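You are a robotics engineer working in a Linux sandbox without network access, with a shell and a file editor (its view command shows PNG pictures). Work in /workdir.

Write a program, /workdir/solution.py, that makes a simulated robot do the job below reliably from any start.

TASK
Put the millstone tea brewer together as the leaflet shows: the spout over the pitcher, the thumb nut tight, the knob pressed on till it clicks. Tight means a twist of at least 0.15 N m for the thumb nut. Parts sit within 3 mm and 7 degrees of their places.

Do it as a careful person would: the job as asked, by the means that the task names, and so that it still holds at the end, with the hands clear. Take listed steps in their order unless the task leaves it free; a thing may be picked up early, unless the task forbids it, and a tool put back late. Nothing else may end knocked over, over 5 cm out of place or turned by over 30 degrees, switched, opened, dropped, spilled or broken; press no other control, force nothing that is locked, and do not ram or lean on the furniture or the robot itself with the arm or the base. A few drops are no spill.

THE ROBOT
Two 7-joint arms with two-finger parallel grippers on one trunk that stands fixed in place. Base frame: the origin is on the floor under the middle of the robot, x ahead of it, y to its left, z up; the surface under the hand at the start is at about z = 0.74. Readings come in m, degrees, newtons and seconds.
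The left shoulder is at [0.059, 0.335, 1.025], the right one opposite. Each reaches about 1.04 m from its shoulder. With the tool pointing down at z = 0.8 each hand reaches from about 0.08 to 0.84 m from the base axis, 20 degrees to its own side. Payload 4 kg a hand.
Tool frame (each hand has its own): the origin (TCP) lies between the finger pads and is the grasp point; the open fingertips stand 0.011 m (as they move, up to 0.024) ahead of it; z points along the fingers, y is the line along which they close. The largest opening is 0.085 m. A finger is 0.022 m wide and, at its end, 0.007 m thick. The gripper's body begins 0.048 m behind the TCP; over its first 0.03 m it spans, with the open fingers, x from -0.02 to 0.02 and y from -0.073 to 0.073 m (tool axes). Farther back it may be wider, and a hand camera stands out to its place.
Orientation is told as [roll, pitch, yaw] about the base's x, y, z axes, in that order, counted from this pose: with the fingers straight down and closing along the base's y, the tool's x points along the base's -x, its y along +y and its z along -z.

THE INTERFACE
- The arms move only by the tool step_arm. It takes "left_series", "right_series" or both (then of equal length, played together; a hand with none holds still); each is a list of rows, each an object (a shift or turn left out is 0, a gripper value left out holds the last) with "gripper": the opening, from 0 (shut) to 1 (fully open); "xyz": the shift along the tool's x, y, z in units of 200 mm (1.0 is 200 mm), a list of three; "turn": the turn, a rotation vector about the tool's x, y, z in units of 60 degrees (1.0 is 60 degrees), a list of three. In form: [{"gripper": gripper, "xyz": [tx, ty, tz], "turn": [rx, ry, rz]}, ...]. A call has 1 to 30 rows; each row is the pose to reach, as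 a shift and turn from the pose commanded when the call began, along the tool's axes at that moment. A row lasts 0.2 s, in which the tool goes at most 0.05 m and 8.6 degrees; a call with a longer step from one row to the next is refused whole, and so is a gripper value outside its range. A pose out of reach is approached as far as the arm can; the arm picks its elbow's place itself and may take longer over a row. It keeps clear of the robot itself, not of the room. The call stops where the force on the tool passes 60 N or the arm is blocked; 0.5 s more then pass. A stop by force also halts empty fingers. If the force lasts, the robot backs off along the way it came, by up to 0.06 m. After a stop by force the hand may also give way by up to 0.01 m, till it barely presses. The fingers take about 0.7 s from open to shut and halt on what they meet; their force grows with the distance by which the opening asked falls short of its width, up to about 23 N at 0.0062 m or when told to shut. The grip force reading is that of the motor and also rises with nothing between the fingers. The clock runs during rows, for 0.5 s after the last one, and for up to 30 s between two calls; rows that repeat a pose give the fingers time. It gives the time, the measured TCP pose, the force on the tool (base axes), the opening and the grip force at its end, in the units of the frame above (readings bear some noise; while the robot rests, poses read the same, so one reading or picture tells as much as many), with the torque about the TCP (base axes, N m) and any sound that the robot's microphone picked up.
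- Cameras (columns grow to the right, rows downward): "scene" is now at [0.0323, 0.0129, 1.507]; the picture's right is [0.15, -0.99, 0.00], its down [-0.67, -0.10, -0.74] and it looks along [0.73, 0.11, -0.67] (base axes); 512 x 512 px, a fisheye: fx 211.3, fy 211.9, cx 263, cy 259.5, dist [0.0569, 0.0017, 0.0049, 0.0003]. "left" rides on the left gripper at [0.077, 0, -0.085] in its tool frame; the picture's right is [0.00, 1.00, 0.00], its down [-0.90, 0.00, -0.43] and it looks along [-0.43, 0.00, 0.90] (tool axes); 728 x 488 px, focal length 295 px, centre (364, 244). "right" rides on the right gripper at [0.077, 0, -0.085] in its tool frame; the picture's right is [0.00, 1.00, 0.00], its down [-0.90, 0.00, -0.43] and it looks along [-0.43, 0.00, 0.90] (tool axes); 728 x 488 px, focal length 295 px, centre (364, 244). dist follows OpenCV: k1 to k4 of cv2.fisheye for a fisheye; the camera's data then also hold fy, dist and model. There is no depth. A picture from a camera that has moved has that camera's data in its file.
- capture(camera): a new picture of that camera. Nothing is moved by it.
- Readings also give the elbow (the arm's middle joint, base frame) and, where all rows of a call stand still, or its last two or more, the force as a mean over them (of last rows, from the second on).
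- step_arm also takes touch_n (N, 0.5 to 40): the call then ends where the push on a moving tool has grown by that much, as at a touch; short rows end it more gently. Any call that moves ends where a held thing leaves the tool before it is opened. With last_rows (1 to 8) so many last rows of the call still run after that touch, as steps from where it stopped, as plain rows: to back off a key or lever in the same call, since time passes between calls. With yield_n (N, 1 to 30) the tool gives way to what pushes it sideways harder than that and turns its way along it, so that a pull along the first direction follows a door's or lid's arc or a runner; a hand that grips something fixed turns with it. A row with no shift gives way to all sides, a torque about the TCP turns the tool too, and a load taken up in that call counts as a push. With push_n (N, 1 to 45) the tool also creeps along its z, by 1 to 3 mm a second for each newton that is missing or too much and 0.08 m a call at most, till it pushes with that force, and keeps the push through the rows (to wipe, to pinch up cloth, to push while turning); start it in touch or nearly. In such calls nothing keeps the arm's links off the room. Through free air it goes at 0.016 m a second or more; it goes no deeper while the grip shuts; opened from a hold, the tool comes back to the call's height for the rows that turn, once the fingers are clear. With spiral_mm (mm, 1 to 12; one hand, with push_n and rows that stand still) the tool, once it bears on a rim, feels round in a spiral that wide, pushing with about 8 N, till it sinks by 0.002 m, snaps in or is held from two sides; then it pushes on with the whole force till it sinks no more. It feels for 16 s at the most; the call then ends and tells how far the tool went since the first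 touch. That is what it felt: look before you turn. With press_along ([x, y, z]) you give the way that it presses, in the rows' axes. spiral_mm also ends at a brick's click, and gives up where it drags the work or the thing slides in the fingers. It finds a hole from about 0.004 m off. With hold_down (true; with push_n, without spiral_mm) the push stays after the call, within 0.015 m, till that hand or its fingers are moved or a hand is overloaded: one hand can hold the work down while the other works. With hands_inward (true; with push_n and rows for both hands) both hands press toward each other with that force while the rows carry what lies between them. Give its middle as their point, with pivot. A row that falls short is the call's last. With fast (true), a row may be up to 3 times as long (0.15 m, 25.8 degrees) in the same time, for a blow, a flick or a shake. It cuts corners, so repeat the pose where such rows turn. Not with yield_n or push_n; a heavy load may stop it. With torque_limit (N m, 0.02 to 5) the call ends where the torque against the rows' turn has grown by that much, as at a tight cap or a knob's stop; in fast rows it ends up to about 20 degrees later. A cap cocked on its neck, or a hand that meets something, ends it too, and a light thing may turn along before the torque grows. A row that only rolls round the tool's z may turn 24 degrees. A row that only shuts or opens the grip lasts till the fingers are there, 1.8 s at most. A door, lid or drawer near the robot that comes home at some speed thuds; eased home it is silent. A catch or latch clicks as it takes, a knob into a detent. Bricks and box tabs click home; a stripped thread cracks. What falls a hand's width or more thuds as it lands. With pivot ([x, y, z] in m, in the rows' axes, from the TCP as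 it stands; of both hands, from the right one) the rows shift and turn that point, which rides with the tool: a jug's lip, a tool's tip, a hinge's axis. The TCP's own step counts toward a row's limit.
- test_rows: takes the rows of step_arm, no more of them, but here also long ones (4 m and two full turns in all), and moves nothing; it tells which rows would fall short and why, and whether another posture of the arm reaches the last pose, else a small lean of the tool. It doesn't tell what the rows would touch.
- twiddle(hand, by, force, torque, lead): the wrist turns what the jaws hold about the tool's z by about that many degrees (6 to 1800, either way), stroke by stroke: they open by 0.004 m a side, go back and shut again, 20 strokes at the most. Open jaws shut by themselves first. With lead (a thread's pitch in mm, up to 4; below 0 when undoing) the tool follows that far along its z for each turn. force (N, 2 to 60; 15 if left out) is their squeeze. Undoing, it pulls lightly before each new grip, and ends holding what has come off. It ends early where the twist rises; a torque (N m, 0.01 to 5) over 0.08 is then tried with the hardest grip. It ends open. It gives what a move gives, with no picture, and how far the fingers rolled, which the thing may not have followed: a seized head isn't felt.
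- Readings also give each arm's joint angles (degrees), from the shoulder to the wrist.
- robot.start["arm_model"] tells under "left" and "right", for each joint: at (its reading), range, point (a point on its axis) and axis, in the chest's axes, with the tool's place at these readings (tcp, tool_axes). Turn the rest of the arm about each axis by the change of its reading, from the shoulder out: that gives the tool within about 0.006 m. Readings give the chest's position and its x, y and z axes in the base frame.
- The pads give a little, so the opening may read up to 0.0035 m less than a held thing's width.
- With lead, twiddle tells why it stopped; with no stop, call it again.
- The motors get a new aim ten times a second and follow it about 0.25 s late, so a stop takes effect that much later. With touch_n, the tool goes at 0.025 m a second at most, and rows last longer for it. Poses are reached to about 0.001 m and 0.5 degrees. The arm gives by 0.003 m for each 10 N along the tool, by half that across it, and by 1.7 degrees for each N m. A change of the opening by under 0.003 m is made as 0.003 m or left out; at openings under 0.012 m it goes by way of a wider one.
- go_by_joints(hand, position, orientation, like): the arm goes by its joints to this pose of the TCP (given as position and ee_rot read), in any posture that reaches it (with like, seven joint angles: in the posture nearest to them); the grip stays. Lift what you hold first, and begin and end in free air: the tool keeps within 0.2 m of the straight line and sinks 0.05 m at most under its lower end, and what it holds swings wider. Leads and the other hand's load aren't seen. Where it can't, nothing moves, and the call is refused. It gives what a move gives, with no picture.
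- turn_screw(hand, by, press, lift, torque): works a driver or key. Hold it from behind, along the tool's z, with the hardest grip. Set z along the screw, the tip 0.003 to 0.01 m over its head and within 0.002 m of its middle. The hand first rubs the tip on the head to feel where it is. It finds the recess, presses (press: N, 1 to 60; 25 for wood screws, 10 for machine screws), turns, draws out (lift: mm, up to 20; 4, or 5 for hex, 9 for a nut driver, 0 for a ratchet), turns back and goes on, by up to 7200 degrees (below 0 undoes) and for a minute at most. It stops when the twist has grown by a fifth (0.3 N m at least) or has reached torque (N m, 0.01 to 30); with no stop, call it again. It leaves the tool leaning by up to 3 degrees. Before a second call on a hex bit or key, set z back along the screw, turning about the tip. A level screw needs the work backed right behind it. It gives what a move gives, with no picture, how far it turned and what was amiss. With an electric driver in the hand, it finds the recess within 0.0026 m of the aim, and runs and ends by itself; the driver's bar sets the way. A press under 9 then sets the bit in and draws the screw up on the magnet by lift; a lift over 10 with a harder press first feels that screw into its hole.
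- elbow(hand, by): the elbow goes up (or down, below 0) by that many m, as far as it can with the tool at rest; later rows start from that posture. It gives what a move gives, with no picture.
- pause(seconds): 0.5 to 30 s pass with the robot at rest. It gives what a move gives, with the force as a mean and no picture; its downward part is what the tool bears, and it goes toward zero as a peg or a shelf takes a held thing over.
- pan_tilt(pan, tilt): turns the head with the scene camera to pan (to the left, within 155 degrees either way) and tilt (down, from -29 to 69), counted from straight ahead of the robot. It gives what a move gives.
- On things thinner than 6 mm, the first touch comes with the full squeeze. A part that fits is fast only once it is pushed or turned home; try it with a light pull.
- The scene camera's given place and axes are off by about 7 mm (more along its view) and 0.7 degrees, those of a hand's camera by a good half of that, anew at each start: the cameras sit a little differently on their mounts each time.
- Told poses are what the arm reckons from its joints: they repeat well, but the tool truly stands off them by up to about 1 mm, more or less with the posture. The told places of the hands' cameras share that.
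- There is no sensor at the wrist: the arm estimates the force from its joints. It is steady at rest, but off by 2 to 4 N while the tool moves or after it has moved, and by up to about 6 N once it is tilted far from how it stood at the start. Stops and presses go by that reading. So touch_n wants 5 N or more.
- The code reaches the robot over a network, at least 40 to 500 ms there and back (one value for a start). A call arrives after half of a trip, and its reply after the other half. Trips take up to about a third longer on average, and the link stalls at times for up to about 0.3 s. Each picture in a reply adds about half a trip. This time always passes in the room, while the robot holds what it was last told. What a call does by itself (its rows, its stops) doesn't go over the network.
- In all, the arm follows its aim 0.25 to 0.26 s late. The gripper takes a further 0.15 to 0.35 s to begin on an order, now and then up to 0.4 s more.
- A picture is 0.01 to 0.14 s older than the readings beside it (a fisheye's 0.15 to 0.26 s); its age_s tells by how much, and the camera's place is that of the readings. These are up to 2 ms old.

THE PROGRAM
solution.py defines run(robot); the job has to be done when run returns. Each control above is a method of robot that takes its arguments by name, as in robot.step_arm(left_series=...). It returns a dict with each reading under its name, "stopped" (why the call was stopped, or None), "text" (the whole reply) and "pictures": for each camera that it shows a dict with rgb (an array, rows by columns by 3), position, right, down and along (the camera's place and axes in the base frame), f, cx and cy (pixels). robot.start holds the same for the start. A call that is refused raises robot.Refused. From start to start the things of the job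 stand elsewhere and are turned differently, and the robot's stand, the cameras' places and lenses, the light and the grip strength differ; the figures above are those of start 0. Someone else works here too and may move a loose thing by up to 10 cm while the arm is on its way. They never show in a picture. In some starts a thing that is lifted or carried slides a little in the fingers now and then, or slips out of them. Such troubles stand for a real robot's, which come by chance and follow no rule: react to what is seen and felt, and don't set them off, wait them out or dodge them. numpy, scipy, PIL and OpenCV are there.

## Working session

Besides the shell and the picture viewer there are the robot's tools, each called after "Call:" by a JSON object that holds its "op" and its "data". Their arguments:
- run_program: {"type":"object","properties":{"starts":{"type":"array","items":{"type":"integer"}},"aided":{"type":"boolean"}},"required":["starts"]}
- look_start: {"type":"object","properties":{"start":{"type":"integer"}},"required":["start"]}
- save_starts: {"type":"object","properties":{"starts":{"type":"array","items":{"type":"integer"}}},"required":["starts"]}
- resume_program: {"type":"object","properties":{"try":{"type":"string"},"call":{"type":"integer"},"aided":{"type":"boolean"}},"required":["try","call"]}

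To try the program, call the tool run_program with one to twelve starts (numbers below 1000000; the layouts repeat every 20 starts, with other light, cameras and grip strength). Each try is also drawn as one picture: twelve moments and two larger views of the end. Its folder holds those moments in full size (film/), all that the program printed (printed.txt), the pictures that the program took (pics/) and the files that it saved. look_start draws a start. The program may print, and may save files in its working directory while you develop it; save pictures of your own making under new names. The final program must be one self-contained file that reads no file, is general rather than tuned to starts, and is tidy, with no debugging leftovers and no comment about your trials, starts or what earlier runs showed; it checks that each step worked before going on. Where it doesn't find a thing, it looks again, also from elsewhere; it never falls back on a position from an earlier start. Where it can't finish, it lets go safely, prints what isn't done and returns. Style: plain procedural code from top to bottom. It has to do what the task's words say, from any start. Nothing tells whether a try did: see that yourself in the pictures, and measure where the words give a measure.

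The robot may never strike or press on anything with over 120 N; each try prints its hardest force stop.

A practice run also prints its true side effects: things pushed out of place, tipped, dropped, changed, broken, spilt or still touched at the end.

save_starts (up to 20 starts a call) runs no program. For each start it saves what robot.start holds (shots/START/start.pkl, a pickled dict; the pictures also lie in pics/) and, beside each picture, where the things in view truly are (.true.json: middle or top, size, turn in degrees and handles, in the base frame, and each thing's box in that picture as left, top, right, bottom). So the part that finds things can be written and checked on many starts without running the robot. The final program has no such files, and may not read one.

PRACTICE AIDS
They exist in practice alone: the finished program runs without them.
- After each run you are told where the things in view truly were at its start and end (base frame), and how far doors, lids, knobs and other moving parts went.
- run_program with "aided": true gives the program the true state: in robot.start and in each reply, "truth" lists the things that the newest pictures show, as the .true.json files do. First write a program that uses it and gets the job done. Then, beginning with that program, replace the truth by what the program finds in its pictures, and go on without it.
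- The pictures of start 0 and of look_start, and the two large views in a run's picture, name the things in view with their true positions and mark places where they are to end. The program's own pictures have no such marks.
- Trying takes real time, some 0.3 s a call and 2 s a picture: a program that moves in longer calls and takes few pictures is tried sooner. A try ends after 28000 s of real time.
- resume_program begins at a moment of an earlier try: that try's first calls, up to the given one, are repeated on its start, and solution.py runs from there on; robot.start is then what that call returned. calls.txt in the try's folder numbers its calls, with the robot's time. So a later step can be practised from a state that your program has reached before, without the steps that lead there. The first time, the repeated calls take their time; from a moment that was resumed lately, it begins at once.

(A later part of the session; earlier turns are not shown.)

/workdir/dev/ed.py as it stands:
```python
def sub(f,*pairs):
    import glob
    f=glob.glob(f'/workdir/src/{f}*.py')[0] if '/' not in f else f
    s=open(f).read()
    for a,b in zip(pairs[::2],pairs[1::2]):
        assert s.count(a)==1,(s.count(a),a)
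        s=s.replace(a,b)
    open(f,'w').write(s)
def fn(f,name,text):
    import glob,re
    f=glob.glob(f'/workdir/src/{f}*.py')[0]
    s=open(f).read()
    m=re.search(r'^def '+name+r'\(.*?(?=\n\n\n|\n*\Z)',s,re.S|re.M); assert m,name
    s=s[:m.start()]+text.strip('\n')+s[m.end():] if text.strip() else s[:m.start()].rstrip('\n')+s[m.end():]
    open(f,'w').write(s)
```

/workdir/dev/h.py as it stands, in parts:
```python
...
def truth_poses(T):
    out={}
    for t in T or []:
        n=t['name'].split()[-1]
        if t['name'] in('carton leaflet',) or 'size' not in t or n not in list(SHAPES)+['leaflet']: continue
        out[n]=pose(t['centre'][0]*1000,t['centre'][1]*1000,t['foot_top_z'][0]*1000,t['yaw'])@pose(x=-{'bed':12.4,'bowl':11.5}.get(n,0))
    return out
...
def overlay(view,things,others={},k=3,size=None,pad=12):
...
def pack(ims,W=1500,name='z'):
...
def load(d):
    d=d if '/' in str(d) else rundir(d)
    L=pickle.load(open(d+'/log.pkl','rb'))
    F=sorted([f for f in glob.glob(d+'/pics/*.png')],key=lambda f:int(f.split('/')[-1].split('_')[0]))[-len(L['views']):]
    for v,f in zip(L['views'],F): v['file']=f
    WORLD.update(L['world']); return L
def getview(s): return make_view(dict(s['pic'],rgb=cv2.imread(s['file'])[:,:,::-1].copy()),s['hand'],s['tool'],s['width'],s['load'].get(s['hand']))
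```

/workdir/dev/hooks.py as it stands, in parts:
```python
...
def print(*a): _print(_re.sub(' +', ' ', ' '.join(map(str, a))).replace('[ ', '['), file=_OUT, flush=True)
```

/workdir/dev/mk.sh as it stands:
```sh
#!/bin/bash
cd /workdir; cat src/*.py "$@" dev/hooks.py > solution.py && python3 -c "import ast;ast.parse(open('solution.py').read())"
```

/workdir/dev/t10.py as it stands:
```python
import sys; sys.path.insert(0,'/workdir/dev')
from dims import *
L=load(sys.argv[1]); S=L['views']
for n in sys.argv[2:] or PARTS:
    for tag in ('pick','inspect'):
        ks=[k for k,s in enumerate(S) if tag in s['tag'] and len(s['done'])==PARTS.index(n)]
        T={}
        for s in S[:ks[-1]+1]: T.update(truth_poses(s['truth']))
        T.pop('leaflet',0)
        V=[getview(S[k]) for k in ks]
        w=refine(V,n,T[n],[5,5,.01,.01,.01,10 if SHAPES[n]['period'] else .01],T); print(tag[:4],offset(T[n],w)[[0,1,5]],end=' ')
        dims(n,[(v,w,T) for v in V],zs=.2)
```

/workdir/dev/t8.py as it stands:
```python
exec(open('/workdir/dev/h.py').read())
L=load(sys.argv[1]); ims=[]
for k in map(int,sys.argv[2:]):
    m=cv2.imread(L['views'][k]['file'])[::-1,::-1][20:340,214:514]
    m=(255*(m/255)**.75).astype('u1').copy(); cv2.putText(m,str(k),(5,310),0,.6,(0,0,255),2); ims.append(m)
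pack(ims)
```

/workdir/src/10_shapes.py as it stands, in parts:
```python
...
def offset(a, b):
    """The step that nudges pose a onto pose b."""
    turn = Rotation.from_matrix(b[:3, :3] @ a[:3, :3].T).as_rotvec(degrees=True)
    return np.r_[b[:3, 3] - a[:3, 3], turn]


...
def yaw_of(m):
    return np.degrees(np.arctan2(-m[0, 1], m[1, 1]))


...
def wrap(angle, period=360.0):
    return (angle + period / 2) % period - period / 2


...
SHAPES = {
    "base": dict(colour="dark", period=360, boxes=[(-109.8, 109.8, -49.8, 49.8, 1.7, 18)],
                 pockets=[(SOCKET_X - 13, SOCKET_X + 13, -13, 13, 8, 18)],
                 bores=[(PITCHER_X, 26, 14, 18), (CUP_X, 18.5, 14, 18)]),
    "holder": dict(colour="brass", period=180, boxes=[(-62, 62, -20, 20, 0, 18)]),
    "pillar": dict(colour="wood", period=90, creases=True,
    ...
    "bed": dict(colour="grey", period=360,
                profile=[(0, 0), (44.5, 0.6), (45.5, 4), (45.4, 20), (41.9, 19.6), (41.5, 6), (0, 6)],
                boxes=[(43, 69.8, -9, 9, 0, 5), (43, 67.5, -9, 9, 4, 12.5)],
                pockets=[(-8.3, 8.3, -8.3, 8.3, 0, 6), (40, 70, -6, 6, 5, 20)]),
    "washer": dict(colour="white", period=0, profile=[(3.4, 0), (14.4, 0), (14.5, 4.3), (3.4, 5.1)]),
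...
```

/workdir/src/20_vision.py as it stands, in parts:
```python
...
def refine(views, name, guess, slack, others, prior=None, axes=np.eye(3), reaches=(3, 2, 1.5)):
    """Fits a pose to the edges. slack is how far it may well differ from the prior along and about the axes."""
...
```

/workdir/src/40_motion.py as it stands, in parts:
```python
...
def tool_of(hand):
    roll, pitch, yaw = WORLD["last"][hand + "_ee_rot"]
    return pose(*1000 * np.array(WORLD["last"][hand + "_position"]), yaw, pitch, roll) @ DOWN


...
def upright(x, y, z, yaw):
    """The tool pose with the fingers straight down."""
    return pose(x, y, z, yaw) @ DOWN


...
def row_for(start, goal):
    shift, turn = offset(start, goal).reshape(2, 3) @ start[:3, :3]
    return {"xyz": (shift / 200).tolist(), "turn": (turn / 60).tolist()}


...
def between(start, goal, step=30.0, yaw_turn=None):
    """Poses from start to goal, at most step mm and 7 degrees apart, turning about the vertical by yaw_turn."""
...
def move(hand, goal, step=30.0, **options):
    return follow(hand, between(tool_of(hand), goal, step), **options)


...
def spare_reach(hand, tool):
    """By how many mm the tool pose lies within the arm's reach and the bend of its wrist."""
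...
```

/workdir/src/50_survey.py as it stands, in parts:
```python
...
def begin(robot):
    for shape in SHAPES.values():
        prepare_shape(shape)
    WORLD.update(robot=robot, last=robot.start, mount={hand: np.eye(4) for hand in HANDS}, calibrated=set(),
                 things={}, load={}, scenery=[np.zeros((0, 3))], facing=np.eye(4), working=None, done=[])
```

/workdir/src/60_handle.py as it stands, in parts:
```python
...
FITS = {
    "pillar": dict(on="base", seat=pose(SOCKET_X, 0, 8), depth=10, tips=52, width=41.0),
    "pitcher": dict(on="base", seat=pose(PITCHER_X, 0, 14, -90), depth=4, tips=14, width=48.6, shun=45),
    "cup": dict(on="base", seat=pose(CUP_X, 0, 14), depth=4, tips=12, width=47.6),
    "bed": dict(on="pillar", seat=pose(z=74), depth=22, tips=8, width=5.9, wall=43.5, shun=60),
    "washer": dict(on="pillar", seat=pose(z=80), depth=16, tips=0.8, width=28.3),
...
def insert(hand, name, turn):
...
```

```bash
cd /workdir; sed -e "s/'hand': '[a-z]*', //; s/the twist at the wrist rose to the torque asked for/ROSE/" runs/013_start2/dbg.txt | grep -v "relocate\|MARK\|plan" | cut -c1-230; for s in 4 7 8; do echo == $s; sed -e "s/'hand': '[a-z]*', //; s/the twist at the wrist rose to the torque asked for/ROSE/" runs/013_start$s/dbg.txt | grep -i "click\|sound\|spiral\|twiddle {\|T:nut\|check\|PARENT" | cut -c1-230; done
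```

```text
#43 v11 grip knob 19.5 [-0. 0.1 -0.1 -0.2 0.2 -0. ] [-0.3 0.4 -0.1 -0.2 0.2 -0. ] [1.3 0.1 -1.6 -0.2 0.2 0. ] 0.5
#51 v13 check knob 19.5 [0.2 -0.1 -0.1 -0.3 0.1 0. ] 0.62 0.63
 #55 step_arm {'touch_n': 6} [0.3704, -0.0297, 0.7875] [1.6, 0.0, -0.6] [-0.01, 0.34, 0.08] 0.0195 stopped in row 8 (left hand): touch
#55 v13 down [0.1 -0.4 1.2 -0.1 0.2 -0.1]
#56 v13 press [0.4 -0.7 0.9 -0.2 0. -0.1] None
 #57 step_arm {'push_n': 15} [0.3706, -0.0299, 0.786] [-0.9, 3.0, 14.4] [0.05, 0.29, 0.04] 0.0195 heard: snap
#57 v13 press [0.4 -0.7 -0.3 -0.2 -0.1 -0.1] None
#58 v13 press [0.6 -1.1 -0.5 -0.3 -0.1 -0.1] None
#59 v13 press [1.2 -2.2 -4.3 -0.2 -0.3 -0.2] None
#60 v13 press [1.2 -2.4 -5.9 -0.3 -0.1 -0.2] None
#61 v13 press [1.2 -2.4 -5.9 -0.4 -0.1 -0.2] None
#63 v14 T:knob [372 -30 756] y-178 t0 T:lid [372 -30 740] y134 t0
#66 v15 T:knob [372 -30 756] y-178 t0 T:lid [372 -30 740] y134 t0
 #67 step_arm {'touch_n': 6} [0.3711, -0.0308, 0.7807] [1.1, 0.7, -0.6] [-0.08, 0.24, 0.0] 0.0195 stopped in row 4 (left hand): touch
#75 v17 inspect knob [0.4 0.2 0.3 -0.2 -0.5 -0. ] 0.76 T:knob [371 -29 756] y-178 t0
#88 v20 grip pillar 40.8 [-1.2 0.3 1.2 -0.2 -0.2 -0.2] [-1.2 0.6 1.2 -0.2 -0.2 -2.8] [0.4 0.1 -0.5 -0.1 0. -1.2] 0.62
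#95 v22 check pillar 40.8 [-0.1 -0.1 -0.1 0. -0.1 -0.5] 0.59 0.6
 #99 step_arm {'touch_n': 6} [0.5037, 0.2763, 0.8235] [-0.5, 0.9, 0.0] [-0.11, -0.06, 0.03] 0.0408 stopped in row 8 (left hand): touch
#99 v22 down [-0.3 0.1 0. -0. 0.1 -0.1]
#101 v23 check pillar 40.8 [0.2 -0.1 0. 0. -0.1 -0.5] 0.61 0.62
#109 v25 inspect pillar [-0.4 0.4 0.1 0.3 0.1 1.8] 0.77 T:pillar [503 277 748] y6 t0
#122 v28 grip bed 5.2 [-0.5 -0.1 -0.5 0.1 -0.4 -0.1] [0.7 -0.2 -0.5 0.1 -0.4 1.1] [0.8 -0.3 -0.3 0.3 1. 0.1] 0.5
#129 v30 check bed 5.2 [0.3 -0.3 0. 0.8 0.2 0.5] 0.52 0.54
 #133 step_arm {'touch_n': 6} [0.5258, 0.3132, 0.8571] [0.2, -0.1, -3.0] [0.14, 0.09, 0.05] 0.0052 stopped in row 13 (left hand): touch
#133 v30 down [-0.1 -0.4 3.4 -0.3 -0.1 -0.2]
 #134 step_arm {'push_n': 8, 'spiral_mm': 3} [0.5259, 0.3143, 0.8531] [0.5, -0.8, 5.9] [-0.02, 0.26, -0.12] 0.0052 the left tool went since the first touch: [-0.0005, 0.0008, -0.0026]
#134 v30 spiral [0.7 -0.2 0.1 -1.2 0.3 1.1]
#136 v31 check bed 5.2 [-0.2 -0.1 -1. 0. -1.1 -1.1] 0.55 0.61
#144 v33 inspect bed [0.2 -0. 0.1 -0.3 -0.8 1.6] 0.81 T:bed [505 265 822] y-82 t0
#157 v36 grip washer 28.9 [-0.2 -0. 0.5 0.1 0.1 0.1] [-0. 0.5 0.5 0.1 0.1 0.1] [0. 0. 0.1 -0. 0.5 0. ] 0.54
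#164 v38 check washer 28.9 [0. -0.2 -0.1 -0. -0.3 0. ] 0.51 0.5
#168 v38 down [0.7 -0.1 0.2 0.2 0.2 0.2]
#170 v39 check washer 28.9 [0.1 -0.1 -0.2 0. -0.5 -0. ] 0.44 0.45
#178 v41 inspect washer [0.8 -0.1 0.2 -1.1 0.3 -2.2] 0.85 T:washer [504 277 828] y74 t0
#191 v44 grip nut 26.0 [-0.7 0. -0.1 -0. -0.2 -0. ] [-0.9 0.5 -0.1 -0. -0.2 -0. ] [-0.1 0.1 -0.1 -0. -1.2 -0. ] 0.77
#198 v46 check nut 26.0 [0.4 0.2 0.6 0.1 0.5 0. ] 0.67 0.76
 #202 step_arm {'touch_n': 6} [0.5037, 0.2767, 0.866] [-0.7, -0.2, -0.4] [0.04, 0.14, 0.07] 0.026 stopped in row 8 (left hand): touch
#202 v46 down [-0.1 0.2 6.1 0.1 0.1 -0.3]
 #203 twiddle {'by': 900, 'force': 20, 'torque': 0.2, 'lead': 1.0} [0.503, 0.278, 0.8651] [0.2, 0.3, -2.9] [0.02, 0.16, -0.04] 0.0387 fingers rolled: 900.0 | strokes: 6
#203 v46 twiddle [1.2 1.4 5.2 -0.1 1.2 179.7] 352.8
 #205 twiddle {'by': 900, 'force': 20, 'torque': 0.2, 'lead': 1.0} [0.5017, 0.2779, 0.8639] [0.4, 0.9, -4.0] [-0.05, 0.19, 0.01] 0.0387 fingers rolled: 740.0 | strokes: 5
#205 v46 twiddle [0.4 1.5 4.1 -1.6 -0.8 159.4] 413.9
 #207 twiddle {'by': 900, 'force': 20, 'torque': 0.2, 'lead': 1.0} [0.5025, 0.2769, 0.8631] [0.1, 0.4, -1.9] [-0.12, 0.12, 0.04] 0.0387 fingers rolled: 492.0 | strokes: 5 | stopped: ROSE
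#207 v46 twiddle [0.1 1.7 3.3 0. 1. -132.9] 468.2
#210 v47 T:nut [503 277 833] y110 t0 T:base [508 213 740] y-86 t0 T:pillar [503 277 748] y5 t0 T:bed [505 265 822] y-83 t0
 #211 twiddle {'by': 120, 'force': 20, 'torque': 0.2, 'lead': 1.0} [0.502, 0.2768, 0.8629] [1.4, 0.3, -2.0] [0.06, 0.29, 0.13] 0.0387 fingers rolled: 2.0 | strokes: 2 | stopped: ROSE
#213 v48 T:nut [503 277 833] y102 t0 T:base [508 213 740] y-86 t0 T:pillar [503 277 748] y5 t0 T:bed [504 265 822] y-84 t0 482.7
 #214 twiddle {'by': 120, 'force': 20, 'torque': 0.3, 'lead': 1.0} [0.502, 0.2769, 0.8631] [-0.8, 0.0, -1.4] [0.19, 0.0, -0.02] 0.0393 fingers rolled: 7.0 | strokes: 2 | stopped: ROSE
#216 v49 T:nut [503 277 833] y103 t0 T:base [508 213 740] y-86 t0 T:pillar [503 277 748] y4 t0 T:bed [505 265 822] y-84 t0 496.8
 #217 twiddle {'by': 120, 'force': 20, 'torque': 0.45, 'lead': 1.0} [0.5024, 0.277, 0.8631] [0.6, 0.2, -1.4] [0.05, 0.13, 0.0] 0.0385 fingers rolled: 2.0 | strokes: 2 | stopped: ROSE
#219 v50 T:nut [503 277 833] y92 t0 T:base [507 213 740] y-87 t0 T:pillar [503 277 748] y4 t0 T:bed [505 265 822] y-85 t0 511.0
 #220 twiddle {'by': 120, 'force': 20, 'torque': 0.7, 'lead': 1.0} [0.5045, 0.2768, 0.8638] [2.1, 1.2, 0.3] [-0.05, 0.38, 0.03] 0.0385 fingers rolled: 120.0 | strokes: 2
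#222 v51 T:nut [505 277 833] y83 t0 T:base [501 213 740] y-93 t0 T:pillar [505 277 748] y-5 t0 T:bed [504 265 822] y-93 t0 536.4
 #223 twiddle {'by': 120, 'force': 20, 'torque': 1.2, 'lead': 1.0} [0.5045, 0.2762, 0.8647] [1.2, -1.2, -0.4] [0.12, 0.27, -0.04] 0.0385 fingers rolled: 120.0 | strokes: 2
#225 v52 T:nut [506 277 833] y79 t0 T:base [499 213 740] y-96 t0 T:pillar [506 277 748] y-8 t0 T:bed [504 265 822] y-96 t0 561.3
#233 v54 inspect nut [1.7 0.3 1. -0.6 -0.2 0.1] 0.84 T:nut [506 277 833] y79 t0
== 4
#51 v13 check knob 19.6 [-0.5 0.1 0.4 -0. 0.4 0. ] 0.55 0.55
#96 v22 check pillar 41.1 [0.1 -0. -0.8 0.2 0.1 -0.2] 0.49 0.57
#102 v23 check pillar 41.1 [-0.3 0.1 -0.7 0.2 -0.3 -0.1] 0.5 0.55
#132 v30 check bed 5.2 [-0.4 0.3 1. 0.6 -0.7 -0.5] 0.54 0.66
 #137 step_arm {'push_n': 8, 'spiral_mm': 3} [0.4742, 0.2525, 0.8535] [0.3, -0.1, 0.8] [0.02, 0.18, -0.12] 0.0052 the left tool went since the first touch: [-0.0008, -0.0025, -0.0052] | stopped in row 5 (left hand): it sank and be
#137 v30 spiral [-0.5 0.1 -1.1 1.9 -1.7 2.6]
#139 v31 check bed 5.2 [0.6 -0.3 -1.3 0.8 1.8 0.6] 0.39 0.55
#167 v38 check washer 28.9 [-0.5 0.2 0. -0.1 -1.5 -0. ] 0.48 0.49
#173 v39 check washer 28.9 [-0.1 -0.2 -0.3 -0.2 -1.5 -0.1] 0.4 0.43
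#201 v46 check nut 25.9 [-0.7 -0.1 0.3 -0. 0. -0. ] 0.63 0.66
 #206 twiddle {'by': 900, 'force': 20, 'torque': 0.2, 'lead': 1.0} [0.5135, 0.2702, 0.8688] [-0.5, -1.0, -0.9] [0.14, -0.06, 0.11] 0.0 fingers rolled: 180.0 | strokes: 2 | stopped: the grip shut on nothing
 #208 twiddle {'by': 900, 'force': 20, 'torque': 0.2, 'lead': 1.0} [0.5136, 0.2691, 0.8688] [-1.7, -1.2, -2.7] [0.08, -0.37, 0.1] 0.0 fingers rolled: 0.0 | strokes: 0 | stopped: the jaws are shut, and hold nothing
 #210 twiddle {'by': 900, 'force': 20, 'torque': 0.2, 'lead': 1.0} [0.5137, 0.2687, 0.8685] [-3.1, 0.7, -0.9] [-0.03, -0.45, 0.07] 0.0 fingers rolled: 0.0 | strokes: 0 | stopped: the jaws are shut, and hold nothing
 #212 twiddle {'by': 900, 'force': 20, 'torque': 0.2, 'lead': 1.0} [0.5137, 0.2687, 0.8685] [-3.1, 0.6, -0.9] [-0.03, -0.47, 0.08] 0.0 fingers rolled: 0.0 | strokes: 0 | stopped: the jaws are shut, and hold nothing
 #214 twiddle {'by': 900, 'force': 20, 'torque': 0.2, 'lead': 1.0} [0.5145, 0.2699, 0.8686] [-4.0, -0.9, -1.1] [0.08, -0.58, 0.01] 0.0 fingers rolled: 0.0 | strokes: 0 | stopped: the jaws are shut, and hold nothing
 #216 twiddle {'by': 900, 'force': 20, 'torque': 0.2, 'lead': 1.0} [0.5135, 0.2688, 0.8687] [-1.8, 0.1, -0.8] [-0.13, -0.28, -0.1] 0.0 fingers rolled: 0.0 | strokes: 0 | stopped: the jaws are shut, and hold nothing
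#219 v47 T:nut [490 282 828] y170 t180 T:base [515 205 740] y-90 t0 T:pillar [515 269 748] y-178 t0 T:bed [516 257 822] y-86 t0
 #220 twiddle {'by': 120, 'force': 20, 'torque': 0.2, 'lead': 1.0} [0.5136, 0.2688, 0.8688] [-1.6, 0.7, -2.3] [-0.25, -0.32, -0.07] 0.0 fingers rolled: 0.0 | strokes: 0 | stopped: the jaws are shut, and hold nothing
#222 v48 T:nut [490 282 828] y170 t180 T:base [515 205 740] y-90 t0 T:pillar [515 269 748] y-178 t0 T:bed [516 257 822] y-86 t0 378.6
 #223 twiddle {'by': 120, 'force': 20, 'torque': 0.3, 'lead': 1.0} [0.5136, 0.2688, 0.8688] [-1.8, 0.6, -2.1] [-0.22, -0.33, -0.08] 0.0 fingers rolled: 0.0 | strokes: 0 | stopped: the jaws are shut, and hold nothing
#225 v49 T:nut [490 282 828] y170 t180 T:base [515 205 740] y-90 t0 T:pillar [515 269 748] y-178 t0 T:bed [516 257 822] y-86 t0 382.7
 #226 twiddle {'by': 120, 'force': 20, 'torque': 0.45, 'lead': 1.0} [0.5136, 0.2688, 0.8688] [-1.5, 0.6, -2.3] [-0.21, -0.29, -0.07] 0.0 fingers rolled: 0.0 | strokes: 0 | stopped: the jaws are shut, and hold nothing
#228 v50 T:nut [490 282 828] y170 t180 T:base [515 205 740] y-90 t0 T:pillar [515 269 748] y-178 t0 T:bed [516 257 822] y-86 t0 386.8
 #229 twiddle {'by': 120, 'force': 20, 'torque': 0.7, 'lead': 1.0} [0.5136, 0.2688, 0.8688] [-1.5, 0.5, -2.2] [-0.2, -0.31, -0.08] 0.0 fingers rolled: 0.0 | strokes: 0 | stopped: the jaws are shut, and hold nothing
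#231 v51 T:nut [490 282 828] y170 t180 T:base [515 205 740] y-90 t0 T:pillar [515 269 748] y-178 t0 T:bed [516 257 822] y-86 t0 390.9
 #232 twiddle {'by': 120, 'force': 20, 'torque': 1.2, 'lead': 1.0} [0.5136, 0.2688, 0.8688] [-1.6, 0.5, -2.2] [-0.23, -0.32, -0.08] 0.0 fingers rolled: 0.0 | strokes: 0 | stopped: the jaws are shut, and hold nothing
#234 v52 T:nut [490 282 828] y170 t180 T:base [515 205 740] y-90 t0 T:pillar [515 269 748] y-178 t0 T:bed [516 257 822] y-86 t0 395.0
#242 v54 inspect nut [2.5 -1.9 1.5 -1.9 0.4 -0. ] 0.69 T:nut [490 282 828] y170 t180
== 7
#51 v13 check knob 19.5 [-0.4 -0.4 0.9 0.1 0.6 -0. ] 0.43 0.51
#95 v22 check pillar 40.6 [0.4 0.1 -0.1 -0. 0.1 0.2] 0.7 0.7
#101 v23 check pillar 40.6 [0. -0. -0.2 -0. -0.1 0.2] 0.7 0.71
#131 v30 check bed 6.1 [0.6 0.6 -0.5 -1.2 -0.9 0.4] 0.49 0.72
#137 v31 check bed 6.1 [0.3 0.1 -0.2 0.3 -0. -0.1] 0.62 0.71
== 8
#51 v13 check knob 19.5 [0.4 0.1 0.2 0. 0.3 -0. ] 0.44 0.52
#95 v22 check pillar 40.3 [0.6 0.4 -0.1 -0.1 0.1 -0.4] 0.53 0.56
#101 v23 check pillar 40.3 [0.3 0.3 0.2 -0. -0.3 -0.4] 0.48 0.58
#152 v36 check bed 5.9 [1. 0.5 -0.2 1.1 0.7 -0.3] 0.49 0.7
#158 v37 check bed 5.9 [0.3 0. 0.2 -0.3 0.4 -0. ] 0.62 0.63
#186 v44 check washer 28.7 [-1.1 0.4 0.8 -0. -1.7 -0. ] 0.45 0.59
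#192 v45 check washer 28.7 [-0. -0.1 0.1 -0.1 -0. -0. ] 0.43 0.43
#220 v52 check nut 25.7 [-0.4 0.1 0.7 0.1 -0.4 0. ] 0.76 0.78
 #225 twiddle {'by': 900, 'force': 20, 'torque': 0.2, 'lead': 1.0} [0.3913, 0.1974, 0.8659] [-1.0, 0.8, 0.3] [-0.18, -0.11, 0.05] 0.0383 fingers rolled: 900.0 | strokes: 6
 #227 twiddle {'by': 900, 'force': 20, 'torque': 0.2, 'lead': 1.0} [0.3917, 0.1991, 0.8651] [-1.0, -0.4, -0.1] [-0.03, -0.07, 0.06] 0.0383 fingers rolled: 720.0 | strokes: 5
 #229 twiddle {'by': 900, 'force': 20, 'torque': 0.2, 'lead': 1.0} [0.3913, 0.1982, 0.864] [-1.5, 0.5, 0.1] [-0.24, -0.18, 0.05] 0.0383 fingers rolled: 541.0 | strokes: 6 | stopped: ROSE
#232 v53 T:nut [391 199 833] y134 t0 T:base [387 134 740] y-94 t0 T:pillar [391 199 748] y-93 t0 T:bed [391 186 822] y-92 t0
 #233 twiddle {'by': 120, 'force': 20, 'torque': 0.2, 'lead': 1.0} [0.3923, 0.1983, 0.8639] [-2.8, -0.2, 0.1] [0.14, -0.43, -0.07] 0.0383 fingers rolled: 2.0 | strokes: 2 | stopped: ROSE
#235 v54 T:nut [391 198 833] y127 t0 T:base [387 134 740] y-94 t0 T:pillar [391 198 748] y-94 t0 T:bed [391 186 822] y-92 t0 514.8
 #236 twiddle {'by': 120, 'force': 20, 'torque': 0.3, 'lead': 1.0} [0.3921, 0.1985, 0.864] [0.7, -1.0, 0.5] [0.17, 0.07, -0.09] 0.0389 fingers rolled: 8.0 | strokes: 2 | stopped: ROSE
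#238 v55 T:nut [391 198 833] y129 t0 T:base [387 134 740] y-94 t0 T:pillar [391 198 748] y-92 t0 T:bed [391 186 822] y-91 t0 528.2
 #239 twiddle {'by': 120, 'force': 20, 'torque': 0.45, 'lead': 1.0} [0.3921, 0.1987, 0.8641] [-0.5, -0.1, -1.1] [-0.13, -0.07, 0.06] 0.0389 fingers rolled: 120.0 | strokes: 2
#241 v56 T:nut [391 198 833] y125 t0 T:base [387 134 740] y-94 t0 T:pillar [391 198 748] y-96 t0 T:bed [390 186 822] y-94 t0 538.8
 #242 twiddle {'by': 120, 'force': 20, 'torque': 0.7, 'lead': 1.0} [0.392, 0.1993, 0.8642] [-0.2, 0.0, -0.4] [-0.12, -0.01, 0.0] 0.0389 fingers rolled: 120.0 | strokes: 2
#244 v57 T:nut [391 198 833] y124 t0 T:base [387 134 740] y-94 t0 T:pillar [391 198 748] y-96 t0 T:bed [390 186 822] y-94 t0 557.6
 #245 twiddle {'by': 120, 'force': 20, 'torque': 1.2, 'lead': 1.0} [0.3922, 0.1986, 0.8645] [-0.8, 1.6, 0.2] [-0.25, -0.04, 0.0] 0.0383 fingers rolled: 120.0 | strokes: 2
#247 v58 T:nut [391 198 833] y124 t0 T:base [387 134 740] y-94 t0 T:pillar [391 198 748] y-96 t0 T:bed [390 186 822] y-94 t0 575.4
#255 v60 inspect nut [-0.6 0.6 -0.4 1. -0.4 -0. ] 0.87 T:nut [391 198 833] y124 t0
```

```bash
cd /workdir && for s in 4 7 8; do echo == $s; grep -B3 -A1 "heard" runs/013_start$s/dbg.txt | grep -v MARK| cut -c1-200; grep "T:knob" runs/013_start$s/dbg.txt | head -2; done; grep -A10 "MARK nut" runs/013_start4/dbg.txt | cut -c1-200;  grep -A9 "MARK nut" runs/013_start8/dbg.txt | cut -c1-200; grep -h "#13[0-9] " runs/013_start4/dbg.txt | cut -c1-330;  grep -h "inspect" runs/013_start[478]/dbg.txt; python3 dev/t8.py runs/013_start4 38 39 40 45 46
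```

```text
== 4
#56 v13 press [0.6 -0.9 1. -0.3 -0. -0.1] None
#57 v13 press [0.7 -1.2 -0.1 -0.3 -0.1 -0.1] None
 #58 step_arm {'push_n': 20} [0.3742, -0.0393, 0.7801] [-2.1, 2.5, 18.2] [0.24, 0.13, 0.22] 0.0192 heard: snap
#58 v13 press [1.6 -1.1 -5.5 -0.2 -0.1 -0.1] None
#63 v14 T:knob [373 -39 756] y25 t1 T:lid [373 -39 740] y-137 t0
#66 v15 T:knob [373 -39 756] y25 t1 T:lid [373 -39 740] y-137 t0
== 7
#58 v13 press [1.4 -1. -5.9 -0. -0.2 0. ] None
#59 v13 press [1.4 -0.8 -7.6 -0.2 -0.2 0.1] None
#60 v13 press [1.4 -0.8 -7.6 -0.2 -0.2 0. ] None
 #61 step_arm {'push_n': 35} [0.3895, 0.0206, 0.7798] [-5.0, 5.0, 33.7] [0.06, 0.09, 0.0] 0.0192 heard: snap
#61 v13 press [1.4 -0.8 -7.7 -0.2 -0.2 0. ] None
#63 v14 T:knob [390 20 756] y8 t1 T:lid [390 21 740] y-1 t0
#66 v15 T:knob [390 20 756] y8 t1 T:lid [390 21 740] y-1 t0
 #67 step_arm {'touch_n': 6} [0.3893, 0.0213, 0.7804] [0.2, 1.3, 3.9] [-0.14, -0.05, -0.03] 0.0192 heard: pop | stopped in row 3 (left hand): touch
#75 v17 inspect knob [-0.5 -0.6 0.6 0. 0.8 1.2] 0.78 T:knob [389 21 757] y8 t0
#63 v14 T:knob [390 20 756] y8 t1 T:lid [390 21 740] y-1 t0
#66 v15 T:knob [390 20 756] y8 t1 T:lid [390 21 740] y-1 t0
== 8
#56 v13 press [0.7 -0.8 1.1 -0. -0.3 -0.3] None
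#57 v13 press [1. -1.3 0.8 -0.2 -0.5 -0.3] None
 #58 step_arm {'push_n': 20} [0.4155, -0.1305, 0.7838] [-4.5, 3.2, 17.6] [0.14, -0.13, 0.1] 0.0195 heard: snap
#58 v13 press [1. -1.4 -2.2 -0.2 -0.4 -0.3] None
#63 v14 T:knob [416 -130 756] y-64 t0 T:lid [416 -130 740] y-154 t0
#66 v15 T:knob [416 -130 756] y-64 t0 T:lid [416 -130 740] y-154 t0
#181 v41 MARK nut 299.7
#181 v41 plan nut left 110.18 140.36
#187 v43 relocate nut [321.8 129.6 739.9 0.2 0. ] 0.89 [0.2 0.1 -0. ]
#194 v44 grip nut 25.9 [0.9 -0. 0.3 0. 0.1 -0.1] [0.9 0.4 0.3 0. 0.1 -0.1] [-0.8 -0. 1. 0. -0.4 0. ] 0.67
#201 v46 check nut 25.9 [-0.7 -0.1 0.3 -0. 0. -0. ] 0.63 0.66
#201 v46 relocate pillar [513.9 269. 748. -89.6 0. ] 0.54 [-1. 0.3 0. ]
 #205 step_arm {'touch_n': 6} [0.5133, 0.27, 0.8714] [-1.9, -1.1, -0.3] [0.23, -0.16, 0.06] 0.0259 stopped in row 4 (left hand): touch
#205 v46 down [-0.1 0. 11.2 -0.1 -0.2 0.2]
#205 v46 MARK down nut 333.6
 #206 twiddle {'hand': 'left', 'by': 900, 'force': 20, 'torque': 0.2, 'lead': 1.0} [0.5135, 0.2702, 0.8688] [-0.5, -1.0, -0.9] [0.14, -0.06, 0.11] 0.0 fingers rolled: 180.0 | strokes: 2 | stopped: the
#206 v46 twiddle [-0.1 0.3 8.6 -0. 0.3 0.1] 357.0
#200 v47 MARK nut 284.0
#200 v47 plan nut right -113.39 -112.89
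#206 v49 relocate nut [272.5 -42.4 740. -3.4 0. ] 0.88 [1.1 -0.4 -0. ]
#213 v50 grip nut 25.7 [-0.3 -0.1 0.6 0.2 -0.3 -0.3] [-0.3 1.2 0.6 0.2 -0.3 -0.3] [-0.9 0.1 1.1 -0.1 -0.5 -0. ] 0.75
#220 v52 check nut 25.7 [-0.4 0.1 0.7 0.1 -0.4 0. ] 0.76 0.78
#220 v52 relocate pillar [392.8 198.3 748. -92.9 0. ] 0.41 [-0.1 -0.5 -0. ]
 #224 step_arm {'touch_n': 6} [0.392, 0.199, 0.8666] [-0.2, 1.3, 1.5] [-0.22, 0.13, 0.12] 0.0257 stopped in row 8 (right hand): touch
#224 v52 down [0.5 0.2 6.1 0.2 -0.2 0.1]
#224 v52 MARK down nut 313.6
 #225 twiddle {'hand': 'right', 'by': 900, 'force': 20, 'torque': 0.2, 'lead': 1.0} [0.3913, 0.1974, 0.8659] [-1.0, 0.8, 0.3] [-0.18, -0.11, 0.05] 0.0383 fingers rolled: 900.0 | strokes: 6
#132 v30 check bed 5.2 [-0.4 0.3 1. 0.6 -0.7 -0.5] 0.54 0.66
#132 v30 relocate pillar [515.3 268.6 748. -90.2 0. ] 0.53 [-0. 0.1 -0. ]
 #136 step_arm {'touch_n': 6} [0.4753, 0.2554, 0.8595] [-1.3, -0.3, -1.9] [-0.03, -0.14, 0.03] 0.0052 stopped in row 13 (left hand): touch
#136 v30 down [0.3 0.1 3.2 -0.1 -0.1 0.1]
#136 v30 MARK down bed 230.9
 #137 step_arm {'push_n': 8, 'spiral_mm': 3} [0.4742, 0.2525, 0.8535] [0.3, -0.1, 0.8] [0.02, 0.18, -0.12] 0.0052 the left tool went since the first touch: [-0.0008, -0.0025, -0.0052] | stopped in row 5 (left hand): it sank and bears again, or is held from two sides; the commanded pose is now the measured one
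#137 v30 spiral [-0.5 0.1 -1.1 1.9 -1.7 2.6]
#139 v31 check bed 5.2 [0.6 -0.3 -1.3 0.8 1.8 0.6] 0.39 0.55
#75 v17 inspect knob [0.1 -0.1 0.2 0.3 -0.1 0. ] 0.79 T:knob [372 -38 756] y25 t0
#110 v25 inspect pillar [0.4 0.1 -0.3 0.1 -0.1 -0. ] 0.71 T:pillar [515 269 748] y180 t0
#147 v33 inspect bed [-0.5 -0.1 -0.3 0.4 -0.5 1.5] 0.77 T:bed [516 257 822] y-86 t0
#181 v41 inspect washer [0.6 0.1 -0.3 0.3 1. -3.5] 0.85 T:washer [516 269 828] y86 t0
#242 v54 inspect nut [2.5 -1.9 1.5 -1.9 0.4 -0. ] 0.69 T:nut [490 282 828] y170 t180
#75 v17 inspect knob [-0.5 -0.6 0.6 0. 0.8 1.2] 0.78 T:knob [389 21 757] y8 t0
#109 v25 inspect pillar [0.5 -0.1 0.5 0.2 0. 0.7] 0.74 T:pillar [403 281 748] y91 t0
#145 v33 inspect bed [0. -0.5 -0.2 0.5 0.2 0.2] 0.84 T:bed [404 269 822] y-88 t0
#75 v17 inspect knob [-0.5 -0. -0. 0.6 -0.1 0. ] 0.74 T:knob [415 -129 756] y-64 t0
#109 v25 inspect pillar [-0.1 0.1 0.3 0.2 0. 0.2] 0.68 T:pillar [391 198 748] y-93 t0
#166 v39 inspect bed [0. 0.4 -0.1 0.5 -0.1 0.5] 0.73 T:bed [391 186 822] y-91 t0
#200 v47 inspect washer [-0.8 0.2 -0.5 -0.7 1. -2.1] 0.86 T:washer [391 199 828] y55 t0
#255 v60 inspect nut [-0.6 0.6 -0.4 1. -0.4 -0. ] 0.87 T:nut [391 198 833] y124 t0
```

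View /workdir/pics/z.png

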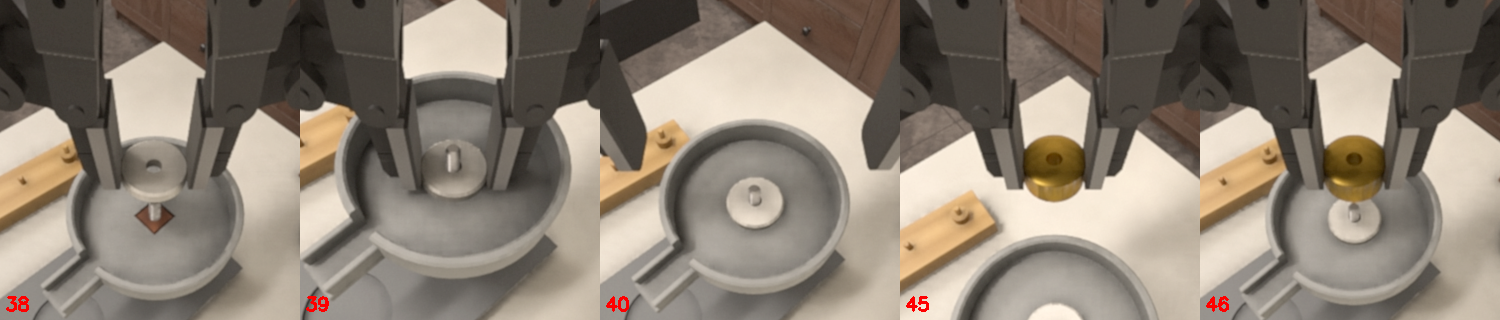

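```bash
cd /workdir && cat > dev/t11.py <<'E'
exec(open('/workdir/dev/h.py').read())
np.set_printoptions(precision=1)
for d in sys.argv[1:]:
    L=load(d); S=L['views']; T={}
    for k,s in enumerate(S):
        T.update(truth_poses(s['truth']))
        if s['tag'].startswith('aim'):
            l=s['load'][s['hand']]; n=l['name']; p=FITS[n]['on']
            if n not in('pillar','bed','nut','washer'): continue
            e=offset(T[n],s['tool']@l['grip']); f=offset(T[p],S[k+1]['things'][p])
            print(d[-7:],k,n,s['hand'][0],round(yaw_of(s['tool'])),e[:3],round(wrap(yaw_of(s['tool']@l['grip'])-yaw_of(T[n]),SHAPES[n]['period'] or 1e-3),1),'|',p,f[:2],round(wrap(f[5],SHAPES[p]['period'] or 1e-3),1))
E
python3 dev/t11.py runs/012* runs/013*
```

```text
_start3 13 pillar l 90 [ 0.2 -0.3  0.6] -1.7 | base [ 0.6 -0.1] -0.1
_start3 43 bed r -80 [-0.4 -0.3  0.7] 1.1 | pillar [-0.1  0.1] -1.1
_start3 51 washer r -80 [ 0.9 -0.3  0.2] -0.0 | pillar [-0.1 -0.9] -0.1
_start3 59 nut l 110 [ 0.4 -0.6  0.5] -0.0 | pillar [-0.1 -0.9] -0.1
_start2 22 pillar l 141 [-0.9 -0.4  0.1] -1.9 | base [-0.7 -0.3] -0.1
_start2 30 bed l 146 [-0.6 -0.7  0.4] -3.8 | pillar [-0.2 -0.3] -0.4
_start2 38 washer l 155 [-0.1 -1.3  0.2] -0.0 | pillar [-0.3 -0.4] -0.1
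_start2 46 nut l 156 [-0.8 -0.6  0.6] -0.0 | pillar [-0.2 -0.6] -0.1
_start4 22 pillar l 140 [-0.1 -0.4 -0.6] -0.2 | base [-0.1 -0.4] -0.1
_start4 30 bed l 109 [ 0.5 -1.5  0.8] -3.4 | pillar [ 0.3 -0.4] -0.2
_start4 38 washer l 140 [ 0.4 -0.1  0.1] -0.0 | pillar [-0.2 -0.3] -1.6
_start4 46 nut l 140 [-0.3 -0.3  0.2] 0.0 | pillar [-1.1  0. ] -1.6
_start7 22 pillar l 172 [-0.  -0.2  0.5] 0.3 | base [-0.7  0.5] -0.5
_start7 30 bed l 122 [-0.2  0.  -0. ] -0.2 | pillar [ 0.1 -0.2] 0.7
_start8 22 pillar l 126 [-0.3  0.9  0.6] -1.4 | base [-0.1  0.3] 0.2
_start8 36 bed r -134 [ 0.2 -0.2  0.9] -2.8 | pillar [1.6 0.2] -0.3
_start8 44 washer r -63 [1.3 0.8 0.2] -0.0 | pillar [1.9 0.8] 0.1
_start8 52 nut r -113 [ 1.8  0.2 -0. ] -0.0 | pillar [1.8 0.3] 0.1
```

```bash
cd /workdir && cat > dev/t12.py <<'E'
exec(open('/workdir/dev/h.py').read())
np.set_printoptions(precision=1); ims=[]
for d in sys.argv[2:]:
    n=sys.argv[1]; L=load(d); S=L['views']; T={}
    k0=[k for k,s in enumerate(S) if s['tag'].startswith('aim') and s['load'][s['hand']]['name']==n][0]
    for k in range(k0-4,k0+1):
        s=S[k]; T.update(truth_poses(s['truth'])); v=getview(s)
        e=s['things'].get(n) if not s['load'] else s['tool']@s['load'][s['hand']]['grip']
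        f=refine([v],n,e,(5,5,1,1,1,20),{}); g=refine([v],n,T[n],(5,5,1,1,1,20),{})
        print(d[-7:],k,'true %.0f est %.1f fit %.1f fit from true %.1f'%(yaw_of(T[n]),yaw_of(e),yaw_of(f),yaw_of(g)))
        if k in(k0-3,k0-2,k0): ims.append(overlay(v,{n:e},size=500))
pack(ims)
E
python3 dev/t12.py bed runs/013_start[24]
```

```text
_start2 26 true -83 est -83.5 fit -83.5 fit from true -83.1
_start2 27 true -83 est -83.5 fit -84.3 fit from true -81.9
_start2 28 true -81 est -83.6 fit -83.8 fit from true -80.5
_start2 29 true -81 est -84.8 fit -84.7 fit from true -81.5
_start2 30 true -81 est -84.8 fit -84.8 fit from true -80.4
_start4 26 true 86 est 84.0 fit 83.8 fit from true 86.6
_start4 27 true 86 est 84.0 fit 83.6 fit from true 86.4
_start4 28 true 88 est 83.8 fit 85.2 fit from true 88.7
_start4 29 true -86 est -89.9 fit -89.0 fit from true -85.9
_start4 30 true -87 est -90.4 fit -89.2 fit from true -86.5
```

View /workdir/pics/z.png

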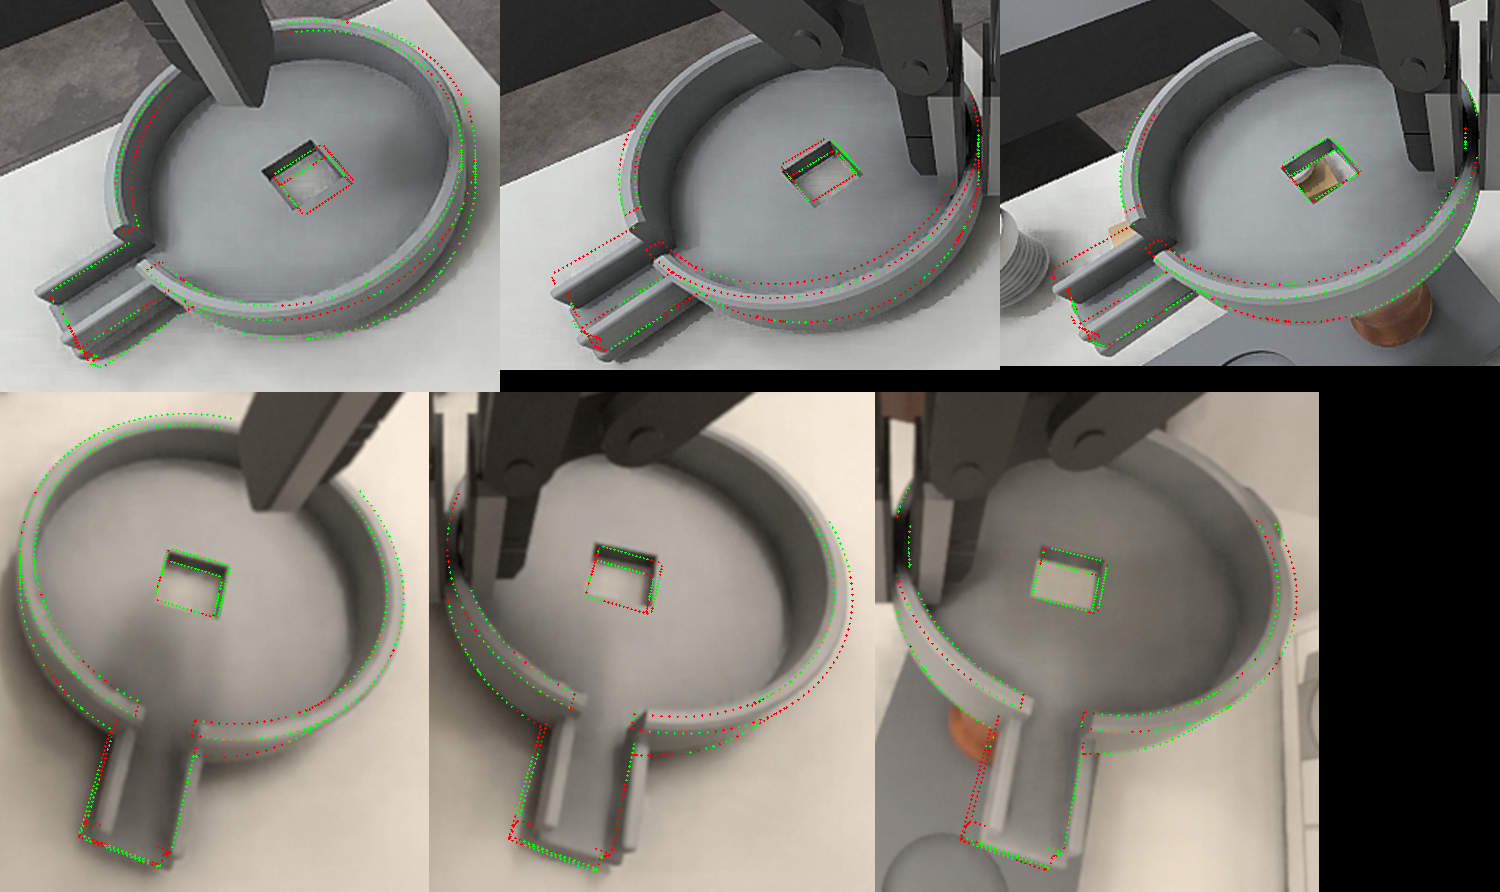

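```bash
cd /workdir && cat > /tmp/e.py <<'E'
import sys; sys.path.insert(0,'/workdir/dev')
from ed import *
sub('10','''[(0, 0), (44.5, 0.6), (45.5, 4), (45.4, 20), (41.9, 19.6), (41.5, 6), (0, 6)],
                boxes=[(43, 69.8, -9, 9, 0, 5), (43, 67.5, -9, 9, 4, 12.5)],
                pockets=[(-8.3, 8.3, -8.3, 8.3, 0, 6), (40, 70, -6, 6, 5, 20)]),''','''[(0, 0), (44.5, 0.6), (45.5, 4), (45.4, 20), (41.9, 19.6), (41.5, 6.2), (0, 6.2)],
                boxes=[(43, 69.8, -9, 9, 1, 6), (43, 67.8, -9, -6, 5, 12.5), (43, 67.8, 6, 9, 5, 12.5)],
                pockets=[(-8.3, 8.3, -8.3, 8.3, 0, 6.2), (40, 46, -6, 6, 6, 20.1), (40, 46, -8, 8, 12.6, 20.1)]),''')
E
python3 /tmp/e.py; sed -i 's/overlay(v,{n:e}/overlay(v,{n:g}/' dev/t12.py; python3 dev/t12.py bed runs/013_start[24]; for s in 2 4 7; do python3 dev/t10.py runs/013_start$s bed 2>&1 | tail -1; done
cat > /tmp/main.py <<'E'
def run(robot):
    begin(robot); h='left'
    for z in (770,860):
      for y in (450,335,220,100,0):
        out=[]
        for x in (160,190,220,250,280,310):
            goal=upright(x,y,z,100); s=tool_of(h)
            r=robot.test_rows(left_series=[row_for(s,g) for g in between(s,goal,60)])
            out.append('%d:%s/%d'%(x,'ok' if 'every row' in r['text'] else 'NO',spare_reach(h,goal)))
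            if y==335 and x==220: print(r['text'][:400])
        print(z,y,*out)
    for x in (320,290,270,250):
        move(h,upright(x,335,850,100),15); r=move(h,upright(x,335,800,100),10,touch_n=7); print(x,r['left_position'],r['left_joint angles'],r['left_elbow'],r['left_wrist_force'])
E
dev/mk.sh /tmp/main.py
```

```text
_start2 26 true -83 est -83.5 fit -83.5 fit from true -83.1
_start2 27 true -83 est -83.5 fit -84.5 fit from true -82.0
_start2 28 true -81 est -83.6 fit -83.3 fit from true -79.8
_start2 29 true -81 est -84.8 fit -84.9 fit from true -81.5
_start2 30 true -81 est -84.8 fit -84.8 fit from true -79.5
_start4 26 true 86 est 84.0 fit 83.8 fit from true 86.5
_start4 27 true 86 est 84.0 fit 83.6 fit from true 86.4
_start4 28 true 88 est 83.8 fit 85.3 fit from true 88.6
_start4 29 true -86 est -89.9 fit -89.1 fit from true -86.0
_start4 30 true -87 est -90.4 fit -89.4 fit from true -86.9
insp [-0.02 -0.6  -1.06] bed c(41.9,19.6):-0.0,-0.2[0.9] c(45.4,20):+0.3,-0.2[0.8] o(0,0):-0.3[0.5] s(0,8):+0.2[0.8] x(69.8,6):-0.5[0.6] y(9,1):-0.3,+0.4[0.6] y(9,12.5):-0.3,+0.8[0.8] y(6,12.5):+0.2,+0.6[0.7]
insp [-0.22 -0.9  -0.9 ] bed c(41.9,19.6):+0.2,-0.8[1.0] c(45.4,20):+0.4,-0.5[0.8] o(0,0):-0.1[0.4] x(69.8,6):-0.0,+0.3[0.8] y(9,1):-0.2[0.9] y(9,12.5):-0.2,+0.7[0.9] y(6,12.5):+0.2,+0.4[0.8]
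IndexError: list index out of range
```

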